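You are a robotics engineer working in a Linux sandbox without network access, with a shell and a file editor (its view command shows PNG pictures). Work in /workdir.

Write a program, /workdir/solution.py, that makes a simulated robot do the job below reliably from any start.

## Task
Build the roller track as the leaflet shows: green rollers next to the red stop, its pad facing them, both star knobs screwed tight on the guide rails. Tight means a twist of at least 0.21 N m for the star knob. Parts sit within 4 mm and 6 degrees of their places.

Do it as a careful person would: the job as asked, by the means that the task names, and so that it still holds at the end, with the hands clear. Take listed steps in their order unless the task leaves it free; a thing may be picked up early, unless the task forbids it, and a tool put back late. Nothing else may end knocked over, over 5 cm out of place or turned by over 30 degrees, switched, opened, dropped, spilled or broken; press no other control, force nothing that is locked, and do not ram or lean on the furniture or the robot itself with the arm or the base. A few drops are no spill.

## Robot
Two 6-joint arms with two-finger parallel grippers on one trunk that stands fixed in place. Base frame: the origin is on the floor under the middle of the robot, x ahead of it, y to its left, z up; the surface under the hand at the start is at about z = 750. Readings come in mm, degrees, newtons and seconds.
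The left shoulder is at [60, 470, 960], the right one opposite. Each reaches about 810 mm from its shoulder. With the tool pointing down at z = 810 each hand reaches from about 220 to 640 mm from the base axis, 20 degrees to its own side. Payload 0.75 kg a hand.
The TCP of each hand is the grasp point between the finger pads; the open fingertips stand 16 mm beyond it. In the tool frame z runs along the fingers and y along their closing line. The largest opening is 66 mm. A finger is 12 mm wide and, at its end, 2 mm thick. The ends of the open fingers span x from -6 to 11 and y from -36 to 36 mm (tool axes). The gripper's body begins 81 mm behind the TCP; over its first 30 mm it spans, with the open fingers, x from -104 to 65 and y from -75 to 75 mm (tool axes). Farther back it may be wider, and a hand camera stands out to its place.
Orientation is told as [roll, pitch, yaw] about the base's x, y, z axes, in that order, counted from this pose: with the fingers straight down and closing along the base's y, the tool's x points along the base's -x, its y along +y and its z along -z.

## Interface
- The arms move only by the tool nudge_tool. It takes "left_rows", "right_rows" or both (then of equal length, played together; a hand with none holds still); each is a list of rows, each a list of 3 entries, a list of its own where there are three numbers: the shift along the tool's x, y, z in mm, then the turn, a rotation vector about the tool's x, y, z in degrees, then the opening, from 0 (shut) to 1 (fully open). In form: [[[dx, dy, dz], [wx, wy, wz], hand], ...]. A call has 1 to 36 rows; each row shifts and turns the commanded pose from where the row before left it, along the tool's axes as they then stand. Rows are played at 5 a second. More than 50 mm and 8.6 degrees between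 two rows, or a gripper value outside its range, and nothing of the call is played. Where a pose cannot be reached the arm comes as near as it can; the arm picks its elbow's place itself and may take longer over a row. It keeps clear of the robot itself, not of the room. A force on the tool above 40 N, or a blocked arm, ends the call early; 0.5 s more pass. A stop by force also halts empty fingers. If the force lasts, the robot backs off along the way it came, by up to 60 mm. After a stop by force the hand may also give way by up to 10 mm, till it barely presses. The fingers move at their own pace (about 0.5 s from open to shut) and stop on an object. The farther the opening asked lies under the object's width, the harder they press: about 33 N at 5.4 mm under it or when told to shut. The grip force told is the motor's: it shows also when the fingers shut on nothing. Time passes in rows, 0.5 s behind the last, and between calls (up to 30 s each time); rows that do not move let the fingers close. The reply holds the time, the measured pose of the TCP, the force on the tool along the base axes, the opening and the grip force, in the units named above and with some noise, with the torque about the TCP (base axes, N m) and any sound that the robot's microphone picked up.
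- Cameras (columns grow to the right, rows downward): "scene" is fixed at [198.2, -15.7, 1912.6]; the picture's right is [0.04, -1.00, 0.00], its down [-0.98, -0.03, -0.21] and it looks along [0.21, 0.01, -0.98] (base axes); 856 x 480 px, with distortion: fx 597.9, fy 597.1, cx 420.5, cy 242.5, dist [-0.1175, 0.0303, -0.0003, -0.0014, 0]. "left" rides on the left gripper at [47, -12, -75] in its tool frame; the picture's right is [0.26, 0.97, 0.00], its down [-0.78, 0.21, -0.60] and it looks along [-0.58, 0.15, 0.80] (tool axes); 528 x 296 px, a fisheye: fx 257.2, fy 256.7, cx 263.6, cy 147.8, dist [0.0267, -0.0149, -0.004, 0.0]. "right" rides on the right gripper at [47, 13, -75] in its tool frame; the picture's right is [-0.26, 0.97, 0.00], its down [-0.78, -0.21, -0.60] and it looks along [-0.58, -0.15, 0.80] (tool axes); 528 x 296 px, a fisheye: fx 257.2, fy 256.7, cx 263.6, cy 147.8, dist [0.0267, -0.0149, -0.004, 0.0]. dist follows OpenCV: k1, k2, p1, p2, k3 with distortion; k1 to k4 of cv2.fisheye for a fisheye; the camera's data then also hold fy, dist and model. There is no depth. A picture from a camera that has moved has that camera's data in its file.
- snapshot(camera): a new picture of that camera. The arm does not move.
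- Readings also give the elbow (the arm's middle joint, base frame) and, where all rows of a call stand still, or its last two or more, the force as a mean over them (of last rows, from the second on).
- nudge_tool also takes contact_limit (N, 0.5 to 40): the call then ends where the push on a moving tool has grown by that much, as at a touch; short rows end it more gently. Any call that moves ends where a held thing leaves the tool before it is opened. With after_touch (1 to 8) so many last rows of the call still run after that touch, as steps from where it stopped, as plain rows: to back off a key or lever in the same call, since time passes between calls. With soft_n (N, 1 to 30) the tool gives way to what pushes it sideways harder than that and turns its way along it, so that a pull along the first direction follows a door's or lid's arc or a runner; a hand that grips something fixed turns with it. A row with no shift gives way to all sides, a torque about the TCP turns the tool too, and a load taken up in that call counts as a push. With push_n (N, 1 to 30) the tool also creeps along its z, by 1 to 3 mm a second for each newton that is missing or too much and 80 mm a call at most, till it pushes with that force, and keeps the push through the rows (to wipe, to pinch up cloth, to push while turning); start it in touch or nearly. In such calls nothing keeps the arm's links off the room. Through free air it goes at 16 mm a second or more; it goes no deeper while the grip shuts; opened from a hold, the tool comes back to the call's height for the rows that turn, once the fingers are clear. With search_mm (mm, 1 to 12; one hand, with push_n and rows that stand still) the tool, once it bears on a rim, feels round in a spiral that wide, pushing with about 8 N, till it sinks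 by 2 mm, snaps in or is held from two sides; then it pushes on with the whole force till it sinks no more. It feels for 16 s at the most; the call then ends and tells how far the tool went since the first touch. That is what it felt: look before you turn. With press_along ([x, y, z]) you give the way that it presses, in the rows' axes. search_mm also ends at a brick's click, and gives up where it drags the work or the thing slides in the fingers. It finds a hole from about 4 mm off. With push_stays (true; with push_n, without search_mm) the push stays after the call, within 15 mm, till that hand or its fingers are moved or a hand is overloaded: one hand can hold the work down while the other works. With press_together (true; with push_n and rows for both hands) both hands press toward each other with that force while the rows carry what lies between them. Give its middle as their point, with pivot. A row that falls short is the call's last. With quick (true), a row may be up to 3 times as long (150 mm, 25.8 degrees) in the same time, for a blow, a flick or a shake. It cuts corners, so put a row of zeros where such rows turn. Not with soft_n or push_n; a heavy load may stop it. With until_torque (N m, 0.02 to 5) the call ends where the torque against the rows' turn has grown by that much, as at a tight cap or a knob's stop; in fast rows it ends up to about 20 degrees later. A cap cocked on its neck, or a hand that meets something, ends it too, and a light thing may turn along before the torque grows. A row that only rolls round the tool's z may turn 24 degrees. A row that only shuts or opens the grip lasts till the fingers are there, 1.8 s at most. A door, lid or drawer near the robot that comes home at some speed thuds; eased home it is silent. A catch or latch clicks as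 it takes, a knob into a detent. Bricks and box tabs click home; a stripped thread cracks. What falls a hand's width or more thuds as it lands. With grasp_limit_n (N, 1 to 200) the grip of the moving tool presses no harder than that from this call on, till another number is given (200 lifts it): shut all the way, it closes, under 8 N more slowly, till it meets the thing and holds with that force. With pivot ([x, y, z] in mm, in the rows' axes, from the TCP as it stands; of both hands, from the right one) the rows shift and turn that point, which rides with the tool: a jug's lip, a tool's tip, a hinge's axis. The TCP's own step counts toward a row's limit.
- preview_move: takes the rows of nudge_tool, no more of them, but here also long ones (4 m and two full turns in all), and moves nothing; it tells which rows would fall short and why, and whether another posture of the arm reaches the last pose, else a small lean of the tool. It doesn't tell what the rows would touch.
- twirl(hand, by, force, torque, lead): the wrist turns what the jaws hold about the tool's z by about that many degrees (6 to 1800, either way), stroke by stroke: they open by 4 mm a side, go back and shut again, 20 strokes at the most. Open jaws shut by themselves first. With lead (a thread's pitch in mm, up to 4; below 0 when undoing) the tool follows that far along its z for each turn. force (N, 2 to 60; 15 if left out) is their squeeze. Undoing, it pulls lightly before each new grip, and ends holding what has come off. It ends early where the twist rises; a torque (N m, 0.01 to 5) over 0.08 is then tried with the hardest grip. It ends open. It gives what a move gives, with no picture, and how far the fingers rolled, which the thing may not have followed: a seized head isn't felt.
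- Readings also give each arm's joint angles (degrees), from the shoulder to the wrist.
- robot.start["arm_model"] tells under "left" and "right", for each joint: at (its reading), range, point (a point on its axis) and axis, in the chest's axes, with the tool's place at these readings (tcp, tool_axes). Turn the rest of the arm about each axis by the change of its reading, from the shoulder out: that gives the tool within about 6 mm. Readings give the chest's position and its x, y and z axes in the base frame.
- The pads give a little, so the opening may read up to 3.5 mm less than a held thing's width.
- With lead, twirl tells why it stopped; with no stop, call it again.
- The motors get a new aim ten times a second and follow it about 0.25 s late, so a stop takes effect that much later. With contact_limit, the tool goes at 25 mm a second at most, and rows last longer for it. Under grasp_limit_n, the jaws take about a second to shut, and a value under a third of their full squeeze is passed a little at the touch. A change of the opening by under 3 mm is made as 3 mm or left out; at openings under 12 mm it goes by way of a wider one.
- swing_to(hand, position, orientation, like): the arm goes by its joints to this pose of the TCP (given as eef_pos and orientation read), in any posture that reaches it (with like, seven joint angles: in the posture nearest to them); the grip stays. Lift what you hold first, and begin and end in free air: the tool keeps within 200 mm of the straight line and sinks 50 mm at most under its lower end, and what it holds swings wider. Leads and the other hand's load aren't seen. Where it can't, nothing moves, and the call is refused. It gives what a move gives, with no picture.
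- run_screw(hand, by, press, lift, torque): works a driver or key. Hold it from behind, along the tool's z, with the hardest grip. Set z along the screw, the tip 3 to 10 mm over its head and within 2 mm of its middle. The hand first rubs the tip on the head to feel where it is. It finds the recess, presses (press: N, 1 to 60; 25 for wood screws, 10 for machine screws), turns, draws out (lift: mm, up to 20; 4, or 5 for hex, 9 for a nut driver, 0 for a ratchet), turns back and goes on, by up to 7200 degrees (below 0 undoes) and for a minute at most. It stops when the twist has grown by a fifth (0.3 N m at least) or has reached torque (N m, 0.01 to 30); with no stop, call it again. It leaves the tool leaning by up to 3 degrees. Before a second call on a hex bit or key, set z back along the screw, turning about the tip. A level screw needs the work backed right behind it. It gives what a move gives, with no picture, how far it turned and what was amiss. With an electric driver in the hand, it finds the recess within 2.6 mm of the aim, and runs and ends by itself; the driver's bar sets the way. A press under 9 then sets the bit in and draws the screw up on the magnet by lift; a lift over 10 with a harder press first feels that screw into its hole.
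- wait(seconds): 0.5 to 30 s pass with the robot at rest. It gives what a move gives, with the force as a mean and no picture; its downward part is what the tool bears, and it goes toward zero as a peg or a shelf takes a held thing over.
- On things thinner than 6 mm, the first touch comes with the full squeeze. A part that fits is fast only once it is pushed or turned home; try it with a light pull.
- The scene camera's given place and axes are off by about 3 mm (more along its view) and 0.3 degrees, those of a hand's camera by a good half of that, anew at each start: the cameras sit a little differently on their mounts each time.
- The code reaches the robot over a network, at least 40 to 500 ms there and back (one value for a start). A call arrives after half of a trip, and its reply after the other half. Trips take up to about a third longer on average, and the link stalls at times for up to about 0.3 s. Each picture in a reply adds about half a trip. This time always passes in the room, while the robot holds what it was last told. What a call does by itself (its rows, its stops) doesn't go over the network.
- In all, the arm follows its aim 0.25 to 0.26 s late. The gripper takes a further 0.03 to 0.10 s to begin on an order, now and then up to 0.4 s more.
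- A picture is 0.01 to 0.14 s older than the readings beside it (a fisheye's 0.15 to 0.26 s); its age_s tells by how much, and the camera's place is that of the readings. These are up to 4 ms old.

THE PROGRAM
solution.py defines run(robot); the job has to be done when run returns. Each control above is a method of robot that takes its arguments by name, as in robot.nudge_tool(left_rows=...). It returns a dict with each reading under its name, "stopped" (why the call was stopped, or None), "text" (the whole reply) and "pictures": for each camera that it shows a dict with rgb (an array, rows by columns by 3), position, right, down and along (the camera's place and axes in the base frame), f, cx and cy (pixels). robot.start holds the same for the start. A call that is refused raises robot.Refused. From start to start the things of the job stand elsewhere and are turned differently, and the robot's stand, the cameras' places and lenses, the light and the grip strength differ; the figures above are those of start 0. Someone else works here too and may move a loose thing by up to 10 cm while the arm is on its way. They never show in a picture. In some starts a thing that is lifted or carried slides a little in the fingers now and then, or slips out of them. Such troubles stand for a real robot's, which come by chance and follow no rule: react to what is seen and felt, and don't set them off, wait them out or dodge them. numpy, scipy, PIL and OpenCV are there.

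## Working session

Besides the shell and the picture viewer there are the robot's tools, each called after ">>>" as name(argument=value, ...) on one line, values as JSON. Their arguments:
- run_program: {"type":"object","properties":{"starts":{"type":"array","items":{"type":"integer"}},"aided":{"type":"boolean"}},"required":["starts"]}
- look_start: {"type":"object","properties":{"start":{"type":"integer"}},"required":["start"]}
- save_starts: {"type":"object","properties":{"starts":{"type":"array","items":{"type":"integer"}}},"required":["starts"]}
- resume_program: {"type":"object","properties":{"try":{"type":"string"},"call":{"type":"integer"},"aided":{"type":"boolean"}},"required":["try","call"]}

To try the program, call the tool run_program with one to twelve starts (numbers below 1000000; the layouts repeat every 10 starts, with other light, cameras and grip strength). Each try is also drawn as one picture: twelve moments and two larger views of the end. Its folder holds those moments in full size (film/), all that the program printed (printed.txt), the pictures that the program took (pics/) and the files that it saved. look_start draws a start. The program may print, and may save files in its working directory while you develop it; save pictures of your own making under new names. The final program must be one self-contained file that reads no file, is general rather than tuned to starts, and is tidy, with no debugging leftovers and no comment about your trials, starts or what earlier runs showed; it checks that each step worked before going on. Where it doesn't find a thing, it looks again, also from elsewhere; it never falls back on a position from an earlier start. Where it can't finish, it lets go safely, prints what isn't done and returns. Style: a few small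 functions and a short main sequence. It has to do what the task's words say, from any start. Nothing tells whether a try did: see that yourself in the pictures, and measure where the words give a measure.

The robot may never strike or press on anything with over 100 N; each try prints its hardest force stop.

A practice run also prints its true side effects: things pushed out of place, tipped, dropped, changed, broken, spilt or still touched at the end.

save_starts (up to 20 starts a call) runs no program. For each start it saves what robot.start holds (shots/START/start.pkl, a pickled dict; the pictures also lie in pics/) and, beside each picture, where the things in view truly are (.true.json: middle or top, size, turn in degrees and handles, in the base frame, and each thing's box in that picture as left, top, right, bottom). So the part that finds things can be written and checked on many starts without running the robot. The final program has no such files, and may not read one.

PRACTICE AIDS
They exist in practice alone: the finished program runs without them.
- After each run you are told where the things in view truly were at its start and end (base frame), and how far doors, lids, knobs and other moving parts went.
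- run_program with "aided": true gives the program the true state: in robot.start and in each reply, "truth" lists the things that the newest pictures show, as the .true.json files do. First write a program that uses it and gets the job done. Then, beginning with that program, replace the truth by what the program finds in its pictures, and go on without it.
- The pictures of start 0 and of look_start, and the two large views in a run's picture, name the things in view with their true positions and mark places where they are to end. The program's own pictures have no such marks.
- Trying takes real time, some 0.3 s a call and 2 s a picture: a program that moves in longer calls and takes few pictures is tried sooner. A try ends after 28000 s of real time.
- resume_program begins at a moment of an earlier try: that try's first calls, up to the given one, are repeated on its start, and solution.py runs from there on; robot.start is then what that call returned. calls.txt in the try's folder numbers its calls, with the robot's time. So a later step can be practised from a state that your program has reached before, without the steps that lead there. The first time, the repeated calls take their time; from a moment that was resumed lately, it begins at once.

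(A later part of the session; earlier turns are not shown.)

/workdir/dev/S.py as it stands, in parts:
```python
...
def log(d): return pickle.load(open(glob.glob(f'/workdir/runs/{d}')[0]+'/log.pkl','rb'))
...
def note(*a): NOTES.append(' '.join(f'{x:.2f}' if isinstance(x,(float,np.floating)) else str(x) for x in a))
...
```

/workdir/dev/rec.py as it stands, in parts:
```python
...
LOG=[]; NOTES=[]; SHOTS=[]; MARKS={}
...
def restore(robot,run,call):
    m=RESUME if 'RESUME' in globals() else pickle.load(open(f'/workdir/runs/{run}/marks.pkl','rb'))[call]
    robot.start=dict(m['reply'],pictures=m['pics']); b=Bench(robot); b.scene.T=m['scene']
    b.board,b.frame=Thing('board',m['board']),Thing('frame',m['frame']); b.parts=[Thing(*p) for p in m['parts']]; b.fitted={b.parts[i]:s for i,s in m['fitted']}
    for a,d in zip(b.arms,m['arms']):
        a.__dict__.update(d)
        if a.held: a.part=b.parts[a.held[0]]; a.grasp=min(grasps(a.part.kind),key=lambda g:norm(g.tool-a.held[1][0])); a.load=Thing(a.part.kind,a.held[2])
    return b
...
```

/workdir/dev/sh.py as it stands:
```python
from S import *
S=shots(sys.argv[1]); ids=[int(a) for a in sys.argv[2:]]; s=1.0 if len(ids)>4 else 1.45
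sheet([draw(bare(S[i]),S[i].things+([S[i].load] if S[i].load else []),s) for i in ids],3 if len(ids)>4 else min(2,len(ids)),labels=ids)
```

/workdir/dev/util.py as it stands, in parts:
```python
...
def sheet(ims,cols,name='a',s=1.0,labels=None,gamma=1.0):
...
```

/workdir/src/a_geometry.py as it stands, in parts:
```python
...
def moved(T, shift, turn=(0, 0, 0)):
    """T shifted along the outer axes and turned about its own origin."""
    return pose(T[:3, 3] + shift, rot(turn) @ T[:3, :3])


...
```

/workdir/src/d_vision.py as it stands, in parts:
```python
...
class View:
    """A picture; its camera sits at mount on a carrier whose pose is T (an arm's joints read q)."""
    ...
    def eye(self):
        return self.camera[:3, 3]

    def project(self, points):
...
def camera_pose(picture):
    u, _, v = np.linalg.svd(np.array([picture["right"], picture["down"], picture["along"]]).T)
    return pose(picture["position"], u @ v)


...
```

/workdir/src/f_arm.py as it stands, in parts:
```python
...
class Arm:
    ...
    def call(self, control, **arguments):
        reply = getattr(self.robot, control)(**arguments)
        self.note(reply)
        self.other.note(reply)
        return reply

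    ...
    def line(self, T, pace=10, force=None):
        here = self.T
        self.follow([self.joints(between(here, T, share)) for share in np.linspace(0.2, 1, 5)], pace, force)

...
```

```bash
cd /workdir/dev; grep -v "look\|cand\|at grasp\|closed" ../runs/012*/notes.txt | head -90; echo "loaderr('012*')" | ./py
```

```text
0 MARK 4
0 choose green 9.30 [429.2 34.4] 1
0 leg left green 30 [368. 364. 778.] [430. -76. 805.]
8 MARK 4
10   load [-0.9 0.2 2.9 0. -1. 0.1] 0.97 189
12   load [-0.1 0.1 -0.2 -0. 0.2 0. ] 0.95 188
16   hover [-0.3 -0.2 0.1 0.3 -0.1 -0.3]
17   down [-0.5 -2.5 7.2 -0.9 0.1 0.3]
21   placed [ 0.4 -0.7 -0.6 -0.1 0.3 -0.1]
21 MARK 5
21 choose green 9.40 [429.5 34.7] 1
21 leg left green 30 [529. 365. 778.] [430. -23. 805.]
29 MARK 5
31   load [ 1.3 0.1 0.3 -0. -0.4 0.2] 0.80 189
33   load [ 0.2 0. -0. -0. -0.1 0. ] 0.78 188
34   hover [ 0.2 0.5 -0.5 0.1 0. -0. ]
35   down [-0.3 -0.3 -0. -0.2 -0.1 0. ]
39   placed [ 1.2 -0.4 -0.6 0. -0.6 0.2]
39 MARK 6
39 choose stop 8.87 [429.2 34.7] 1
39 leg right stop 20 [ 599. -410. 793.] [ 430. -121. 823.]
50 MARK 6
52   load [-3.2 -0.4 2.7 -0.7 -0.5 -0.7] 0.84 268
54   load [-0.4 -0.1 0.2 -0. 0.4 0.1] 0.87 271
57   hover [ 0.1 -0.2 -0.7 -0. -0.1 -0.1]
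58   down [-1.4 -1.2 -3.2 -0.2 -0. 0. ]
62   placed [ 0.4 -0.7 -1.5 0. 0.9 0. ]
62 MARK 7
62 choose rail 8.68 [429.3 34.5] 1
62 leg right rail 30 [ 451. -268. 773.] [349. 34. 822.]
72 MARK 7
75   load [ 0. -0.1 -0.1 -0.2 -0.1 0. ] 0.97 169
77   load [ 0. -0. 0.2 -0.1 -0.1 -0. ] 0.95 170
82   hover [-0.7 -0.1 -0.1 0.2 0.2 0. ]
83   down [-0.4 -0.8 21.4 -0.5 -0.2 0.2]
84   load [ 0.6 0. 0.2 0. -0.3 -0. ] 0.97 170
85   down [-0.6 0.5 0.4 0.1 -0.2 0.4]
89   placed [ 2.2 -0.8 -0.8 -0.1 -0. 0. ]
89 MARK 8
89 choose rail inf [426.9 34.3] 0
89 choose rail 24.99 [426.9 34.3] 2
89 leg right rail 30 [ 457. -179. 770.] [ 421. -237. 772.]
91 SNAG rail
101   confirm stop [ 0.5 -0.6 -1.2 0.1 0.2 0.1] 0.87 541
101   confirm green [ 1. -0.1 -0. 0.1 -1. 0.3] 0.75 208
101   confirm green [ 1.2 -0.3 -0.1 -0.1 -1.1 -0.4] 0.88 147
101   confirm knob [ 0. -0.4 0.5 0. -0.1 -1. ] 0.98 154
101 MARK 8
101 choose rail 12.84 [340. 0.] 1
101 slide [429.9 34.2] [340. 0.] [np.float64(-129.00300501674786), np.float64(127.99699498325212)]
120   slid [8.1 3. 0. 0. 0. 0.7] [267.3 132.5 815.1] [ 269.5 -127.5 815.6]
121   slid [0.9 0.5 0. 0. 0. 0.1] [261.5 130.8 815.3] [ 260.8 -128.9 815.9]
130 MARK 8
130 choose rail inf [340.9 0.2] 0
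130 choose rail 15.62 [340.9 0.2] 2
130 leg right rail 30 [ 450. -203. 773.] [ 445. -266. 772.]
133 SNAG rail
147   confirm stop [ 1.7 -1.1 -0.9 0.2 -0. 0.1] 0.80 424
147   confirm green [ 1.9 -0.1 -0.2 -0.2 0.2 -0. ] 0.73 201
147   confirm green [ 1.7 -1.1 0.7 -0. -0.3 -0.1] 0.82 213
147   confirm knob [ 0. -0. -0. 0. 0. 0.] 0.00 136
147 MARK 8
147 choose rail 8.86 [341.1 1.2] 1
147 leg right rail 30 [ 366. -234. 772.] [421. 1. 822.]
157 MARK 8
160   load [-1.7 -0.2 0.7 -0.4 -1.1 0. ] 0.97 172
160 SNAG frame
173   confirm rail [-0.3 0.2 0.5 -0.3 0.8 0.5] 0.89 602
173   confirm stop [ 1.1 -1.7 -2. -1.1 -0.3 0.4] 0.82 570
173   confirm green [ 1.5 -0.1 -0.2 0. -0.6 0.1] 0.81 373
173   confirm green [ 1.8 0.2 0.8 -0.2 -0.9 0.8] 0.85 327
173   confirm steel [-0.7 -1.1 0.8 -0. -0.1 -1.3] 0.55 80
173   confirm steel [ 0.1 1.2 2.1 -0.1 -1.5 0.6] 0.58 124
173   confirm steel [ 1.4 -1.5 1.2 -0.1 -1.5 -0.4] 0.64 146
173   confirm steel [-0.6 1.6 0.8 -0. -0.4 0.5] 0.70 74
173 MARK 8
173 choose rail 8.15 [341.6 0.6] 1
173 leg right rail 30 [ 367. -234. 772.] [422. 0. 822.]
173 MARK 8
175   load [-3. 0.2 5.1 0.6 4.1 -1.8] 0.08 220
175 SNAG frame
190   confirm rail [ 0. -2.1 -2.5 1.1 1.7 0.1] 0.12 478
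190   confirm stop [ -0.9 2.2 -2.8 -10.7 2.1 4. ] 0.07 555
190   confirm green [-3.6 2.5 1.1 -0.4 -1.6 -0.8] 0.13 328
190   confirm green [ -4. -11. 1.3 -0. -0.2 -0.5] 0.36 328
190   confirm steel [-4.3 0.4 -0.4 0. 0.9 -1.5] 0.23 62
190   confirm steel [-3.4 2.4 -0.6 0. 0. 2.2] 0.22 103
190   confirm steel [ 8. -1.6 0.3 -0.2 2.1 4.6] 0.13 143
190   confirm steel [-3.3 -0.7 0.1 -0. -1.1 0.5] 0.22 54
220 MARK 1
10 green believed-true [-1.72 -0.82 -1.06] true [432.0, -78.0, 894.0] 86.0 35
12 green believed-true [-2.25 -0.7   0.02] true [432.0, -77.0, 841.0] 86.0 35
31 green believed-true [-1.94  0.16 -0.5 ] true [431.0, -30.0, 895.0] -92.0 18
33 green believed-true [-1.14 -0.6  -0.36] true [433.0, -25.0, 844.0] -92.0 19
52 stop believed-true [-1.67 -0.4  -2.42] true [430.0, -123.0, 906.0] -90.0 7
54 stop believed-true [-1.56 -0.03 -3.14] true [432.0, -123.0, 862.0] -91.0 7
75 rail believed-true [-0.24 -0.98  0.57] true [349.0, 28.0, 891.0] -90.0 1
77 rail believed-true [-1.1  -0.77 -0.12] true [346.0, 31.0, 865.0] -90.0 0
84 rail believed-true [-0.57  0.32 -0.4 ] true [345.0, 29.0, 843.0] -90.0 1
160 rail believed-true [ 0.66 -2.86  0.93] true [416.0, -3.0, 891.0] -90.0 2
175 rail believed-true [48.86 37.13  0.32] true [303.0, 19.0, 858.0] -54.0 10
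286 rail believed-true [0.8  1.6  0.03] true [448.0, 34.0, 895.0] -92.0 1
288 rail believed-true [0.45 1.61 0.41] true [445.0, 29.0, 861.0] -92.0 1
295 rail believed-true [-0.33  1.2   0.14] true [447.0, 32.0, 840.0] -93.0 1
389 knob believed-true [-0.17  0.66  1.82] true [417.0, -115.0, 894.0] -114.0 2
391 knob believed-true [-0.41  1.26  1.33] true [417.0, -114.0, 865.0] -117.0 3
```

```bash
cd /workdir/dev && grep -v "cand\|at grasp\|closed\|confirm" ../runs/012*/notes.txt | awk '$1>=220' | grep -v "look\|load\|MARK"| cut -c1-150; ./py <<'E'
L=log('012*'); last=None
for i,(n,k,r) in enumerate(L):
    T={t['name']:t for t in r.get('truth',[])}
    if 'left_rows' in k and 'right_rows' in k or i in(119,173,174) or r.get('stopped'):
        print(i,len(k.get('left_rows',[])),[(T[x]['centre'],T[x]['tilt']) for x in('blue track frame','roller track board') if x in T],r.get('left_force'),r.get('right_force'),r.get('left_opening'),r.get('right_opening'))
E
OMP_NUM_THREADS=1 python3 sh.py '012*' 77 89 160 175 389 391
```

```text
220 choose rail 4.08 [407. 37.6] 1
220 leg left rail 30 [293. 42. 824.] [487. 35. 822.]
227 STOPPED nudge_tool stopped in row 3 (left hand): the force on the tool passed its limit at 46 N (the readings are from after the stop); the comman
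227 SNAG stopped in row 3 (left hand): the force on the tool passed its limit at 46 N (the readings are from after the stop); the commanded pose is no
272 choose rail 3.30 [371.8 39. ] 1
272 leg left rail 30 [295. 41. 822.] [452. 36. 822.]
293   hover [ 1.6 -0.3 4.1 -0.1 -0.1 -0.1]
294   down [-1.4 0.8 18.5 0.4 0.2 -0.3]
296   down [ 0.2 -0.4 0.5 -0.1 -0.1 -0.2]
300   placed [ 0. -1.3 0.9 -0. 0.2 -0.2]
300 choose knob 11.43 [ 340. -140.] 1
300 slide [372.4 38.9] [ 340. -140.] [np.float64(-124.17337588530253), np.float64(130.5)]
322   slid [ 0.8 4.3 0. 0. 0. -0.7] [263.4 -10. 816.1] [ 259.2 -262.9 819.2]
323   slid [-0.2 0.7 0. 0. 0. -0.5] [262. -13.9 816.1] [ 258.6 -266.8 819.6]
332 choose knob 7.00 [ 340.2 -138.9] 1
332 leg right knob 30 [ 320. -350. 776.] [ 420. -110. 845.]
335 SNAG knob
377 choose knob 9.40 [ 339.6 -138.8] 1
377 leg right knob 30 [ 317. -488. 775.] [ 420. -109. 845.]
396   hover [ 0.1 -0.3 0.4 -0. -0.1 0.2]
396 , line 1481, in run
    try: _run(Rec(robot))
         ~~~~^^^^^^^^^^^^
  File "solution.py", line 1449, in run
    if not fill(b,kind,seat): note('FAILED',kind); break
           ~~~~^^^^^^^^^^^^^
  File "solution.py", line 1437, in fill
    advance(bench, kind, seat)
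    ~~~~~~~^^^^^^^^^^^^^^^^^^^
  File "solution.py", line 1403, in advance
    carry(bench, part, legs, bench.frame)
    ~~~~~^^^^^^^^^^^^^^^^^^^^^^^^^^^^^^^^
  File "solution.py", line 1268, in carry
    return put(bench, leg.arm, base, seat)
  File "solution.py", line 1247, in put
    elif not any(method(bench, arm, seat) for _ in range(4)):
             ~~~^^^^^^^^^^^^^^^^^^^^^^^^^^^^^^^^^^^^^^^^^^^^
  File "solution.py", line 1247, in <genexpr>
    elif not any(method(bench, arm, seat) for _ in range(4)):
                 ~~~~~~^^^^^^^^^^^^^^^^^^
  File "solution.py", line 1231, in screw_on
    raise KeyError
KeyError
119 0 [([425.0, 30.0, 803.0], 0), ([445.0, 30.0, 762.0], 0)] [-1.2, 1.6, 4.6] [-0.7, -1.2, -0.1] 35.8 35.8
120 18 [([345.0, 0.0, 803.0], 0), ([368.0, 1.0, 762.0], 0)] [9.6, -9.0, -8.5] [15.5, 18.4, -3.2] 35.8 35.8
121 7 [([337.0, -3.0, 803.0], 0), ([362.0, -2.0, 762.0], 0)] [8.6, -6.4, -6.1] [13.2, 19.4, -4.5] 35.8 35.8
122 3 [([337.0, -3.0, 803.0], 0), ([362.0, -2.0, 762.0], 0)] [4.8, -10.1, -8.8] [4.7, 6.5, -4.4] 35.8 35.8
173 0 [([337.0, -3.0, 803.0], 0)] None None None None
174 0 [([368.0, 35.0, 803.0], 0), ([392.0, 35.0, 762.0], 0)] [-1.2, -1.7, -3.8] [-16.0, -21.1, 0.2] 65.9 39.3
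227 3 [([368.0, 35.0, 803.0], 0), ([392.0, 35.0, 762.0], 0)] [-2.7, 3.4, 1.4] [0.1, -0.1, -0.2] 39.8 49.4
322 29 [([336.0, -138.0, 803.0], 0), ([361.0, -137.0, 762.0], 0)] [-6.5, 18.1, 5.6] [11.3, 15.4, -2.3] 35.8 36.1
323 6 [([335.0, -142.0, 803.0], 0), ([360.0, -140.0, 762.0], 0)] [-6.0, 18.8, 3.7] [9.4, 17.2, -7.8] 35.8 36.1
324 3 [([335.0, -142.0, 803.0], 0), ([360.0, -140.0, 762.0], 0)] [-5.4, 12.2, 1.7] [6.5, 8.2, -0.5] 35.8 36.1
```

View /workdir/v/a.png

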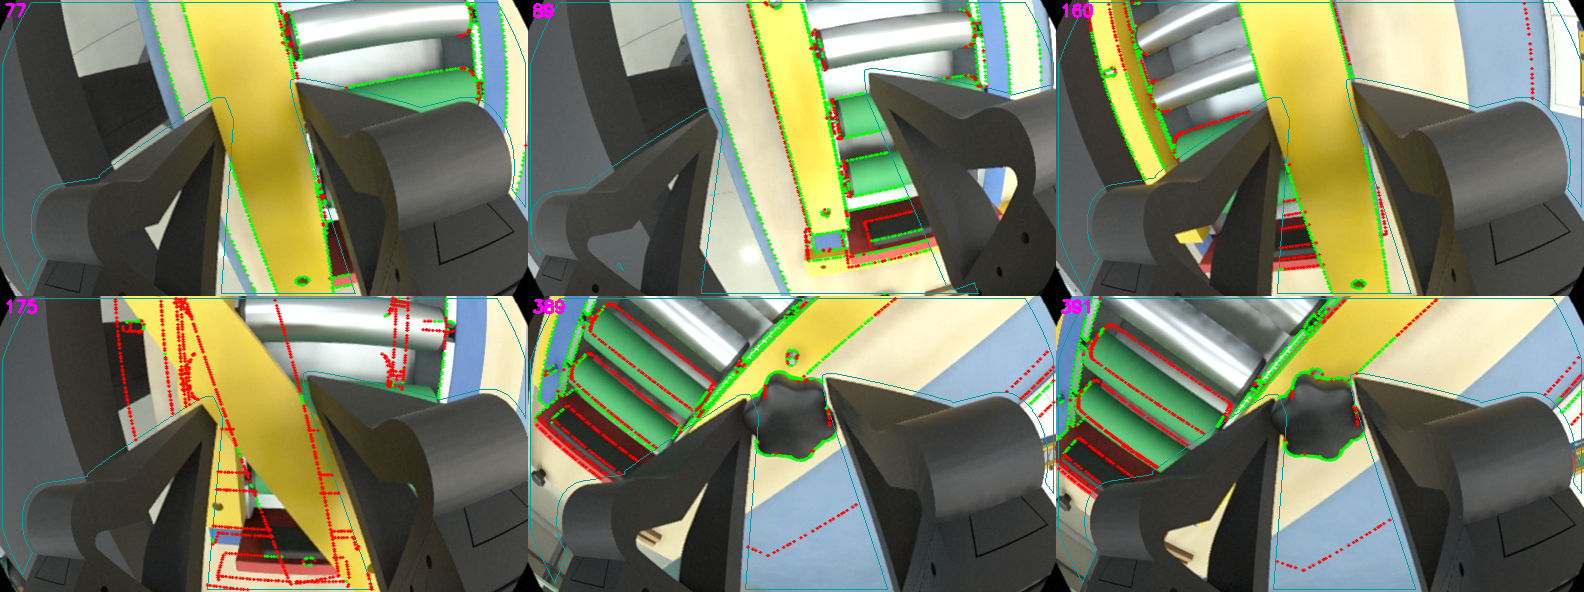

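```bash
cd /workdir/dev && cat > k1.py <<'E'
def tk(tag):
    r=LOG[-1][2]; t=[t for t in r.get('truth',[]) if t['name']=='star knob' and t['centre'][2]>800]; f=[t['centre'] for t in r.get('truth',[]) if 'frame' in t['name']]
    note(tag,r['clock'],r['right_eef_pos'],r['right_orientation'],r['right_force'],r['right_opening'],[(x['centre'],x['yaw'],x['tilt']) for x in t],f)
def run(robot):
    b=restore(robot,*FROM); a=b.right; T=a.T
    a.line(moved(T,-8*Z),2,force=-2*Z); tk('down')
    for by in (360,720,1800,1800):
        r=a.call('twirl',hand='right',by=by,force=15,torque=0.3,lead=1.0); tk('twirl'); note([l for l in r['text'].split('\n') if not l.startswith(('left_','right_','chest','clock'))]); 
    note(list(r.keys()))
E
./go 10 012 396 k1.py
```

```text
(no output)
```

>>> resume_program(try="012_start26", call=516, aided=true)

```text
start 26: the program ran to its end; ended at 1383 s after 5 calls; force stops 2, the hardest at 46 N; side effects: track frame is still touched; picture: runs/013_start26/film.png
truly, at the start (base frame, mm): blue track frame middle [425.0, 30.0, 803.0], turned -90.0 degrees; steel roller middle [365.0, 294.0, 777.0], turned -90.0 degrees; steel roller middle [373.0, 564.0, 765.0], turned 97.0 degrees; steel roller middle [525.0, 295.0, 777.0], turned -90.0 degrees; steel roller middle [525.0, 425.0, 777.0], turned -90.0 degrees; green brake roller middle [365.0, 359.0, 777.0], turned -90.0 degrees; green brake roller middle [525.0, 360.0, 777.0], turned -90.0 degrees; red end stop middle [596.0, -413.0, 792.0], turned -172.0 degrees; yellow guide rail middle [445.0, -206.0, 772.0], turned -180.0 degrees; yellow guide rail middle [445.0, -272.0, 772.0], turned -180.0 degrees; star knob middle [305.0, -401.0, 775.0],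 turned -161.0 degrees; star knob middle [399.0, -321.0, 775.0], turned -83.0 degrees; roller track board middle [445.0, 30.0, 762.0], turned -90.0 degrees
truly, at the end (base frame, mm): blue track frame middle [328.0, -137.0, 803.0], turned -89.0 degrees; steel roller middle [328.0, -142.0, 805.0], turned -89.0 degrees; steel roller middle [327.0, 13.0, 805.0], turned 91.0 degrees; steel roller middle [329.0, -91.0, 805.0], turned -89.0 degrees; steel roller middle [326.0, -38.0, 805.0], turned -89.0 degrees; green brake roller middle [329.0, -246.0, 805.0], turned 91.0 degrees; green brake roller middle [330.0, -194.0, 805.0], turned -89.0 degrees; red end stop middle [331.0, -289.0, 822.0], turned -89.0 degrees; yellow guide rail middle [281.0, -175.0, 840.0], turned -39.0 degrees; yellow guide rail middle [249.0, -138.0, 822.0], turned -89.0 degrees; star knob middle [219.0, -567.0, 775.0], turned -161.0 degrees; star knob middle [408.0, -127.0, 828.0], turned -79.0 degrees; roller track board middle [353.0, -134.0, 762.0], turned -89.0 degrees; leaflet middle [762.0, 91.0, 883.0], turned -91.0 degrees
```

```bash
cd /workdir/dev; cat ../runs/013*/notes.txt
```

```text
1 down 1290.90 [414.1, -118.0, 859.0] [-1.3, -1.8, -33.8] [-9.2, -9.9, 1.2] 13.20 [([420.0, -127.0, 849.0], -31.0, 90)] [[328.0, -137.0, 803.0]]
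2 STOPPED twirl the grip shut on nothing
2 twirl 1307.10 [411.0, -114.4, 856.6] [0.1, -2.1, -80.5] [3.8, 4.9, 3.4] 5.50 [([405.0, -126.0, 828.0], -91.0, 90)] [[328.0, -137.0, 803.0]]
2 ['stops so far: 2, the hardest at 46 N', 'fingers rolled: 60.0', 'strokes: 1', 'stopped: the grip shut on nothing']
3 STOPPED twirl the arm has no room for the strokes
3 twirl 1328.40 [407.7, -112.1, 857.1] [0.4, -1.5, -129.3] [-5.7, -3.2, 0.0] 5.50 [([405.0, -126.0, 828.0], -91.0, 90)] [[328.0, -137.0, 803.0]]
3 ['stops so far: 2, the hardest at 46 N', 'fingers rolled: 3.0', 'strokes: 3', 'stopped: the arm has no room for the strokes']
4 STOPPED twirl the arm has no room for the strokes
4 twirl 1351.80 [408.3, -111.7, 855.1] [0.2, -0.9, -126.8] [1.6, 3.3, 0.2] 5.50 [([407.0, -126.0, 828.0], -81.0, 90)] [[328.0, -137.0, 803.0]]
4 ['stops so far: 2, the hardest at 46 N', 'fingers rolled: 15.0', 'strokes: 3', 'stopped: the arm has no room for the strokes']
5 STOPPED twirl the arm has no room for the strokes
5 twirl 1383.40 [409.1, -111.1, 856.8] [0.0, -0.7, -120.0] [-0.1, -0.7, 0.2] 5.50 [([408.0, -127.0, 828.0], -79.0, 90)] [[328.0, -137.0, 803.0]]
5 ['stops so far: 2, the hardest at 46 N', 'fingers rolled: 80.0', 'strokes: 4', 'stopped: the arm has no room for the strokes']
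5 ['stopped', 'text', 'clock', 'left_eef_pos', 'left_orientation', 'left_force', 'left_ft_torque', 'left_opening', 'left_grip_force', 'left_joint angles', 'left_elbow', 'right_eef_pos', 'right_orientation', 'right_force', 'right_ft_torque', 'right_opening', 'right_grip_force', 'right_joint angles', 'right_elbow', 'chest position', 'chest axes', 'stops so far', 'fingers rolled', 'strokes', 'truth', 'pictures']
```

```bash
cd /workdir/dev && ./py <<'E'
ims=[]
for s in range(20,30):
    L=log(f'008_start{s}'); p=[r['pictures']['scene'] for n,k,r in L if n=='snapshot' and k['camera']=='scene'][0]; v=View(p,camera_pose(p)); print(s,v.eye.round(),end='; ')
    im=(255*(p['rgb']/255.)**.6).astype(np.uint8)
    for (x,z),c in zip(((183,833),(183,750),(183,650)),((255,0,0),(0,255,0),(0,0,255))):
        cv2.polylines(im,[v.project(np.array([(x,y,z) for y in range(-600,601,50)])).astype(np.int32)],False,c,1)
    ims.append((abs(v.eye[0]-183),im,s))
ims.sort(key=lambda x:-x[0]); sheet([i[1] for i in ims[:4]],2,s=0.9,labels=[i[2] for i in ims])
E
```

```text
20 [  27. -878. 1884.]; 21 [ 245.  200. 1954.]; 22 [ 125.  158. 1933.]; 23 [ 313.   44. 1894.]; 24 [ -79. -691. 2079.]; 25 [ 113. -117. 1825.]; 26 [  17. -246. 2240.]; 27 [-595. 1041. 1754.]; 28 [ 190.  162. 1974.]; 29 [  32. -108. 2255.]; 
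```

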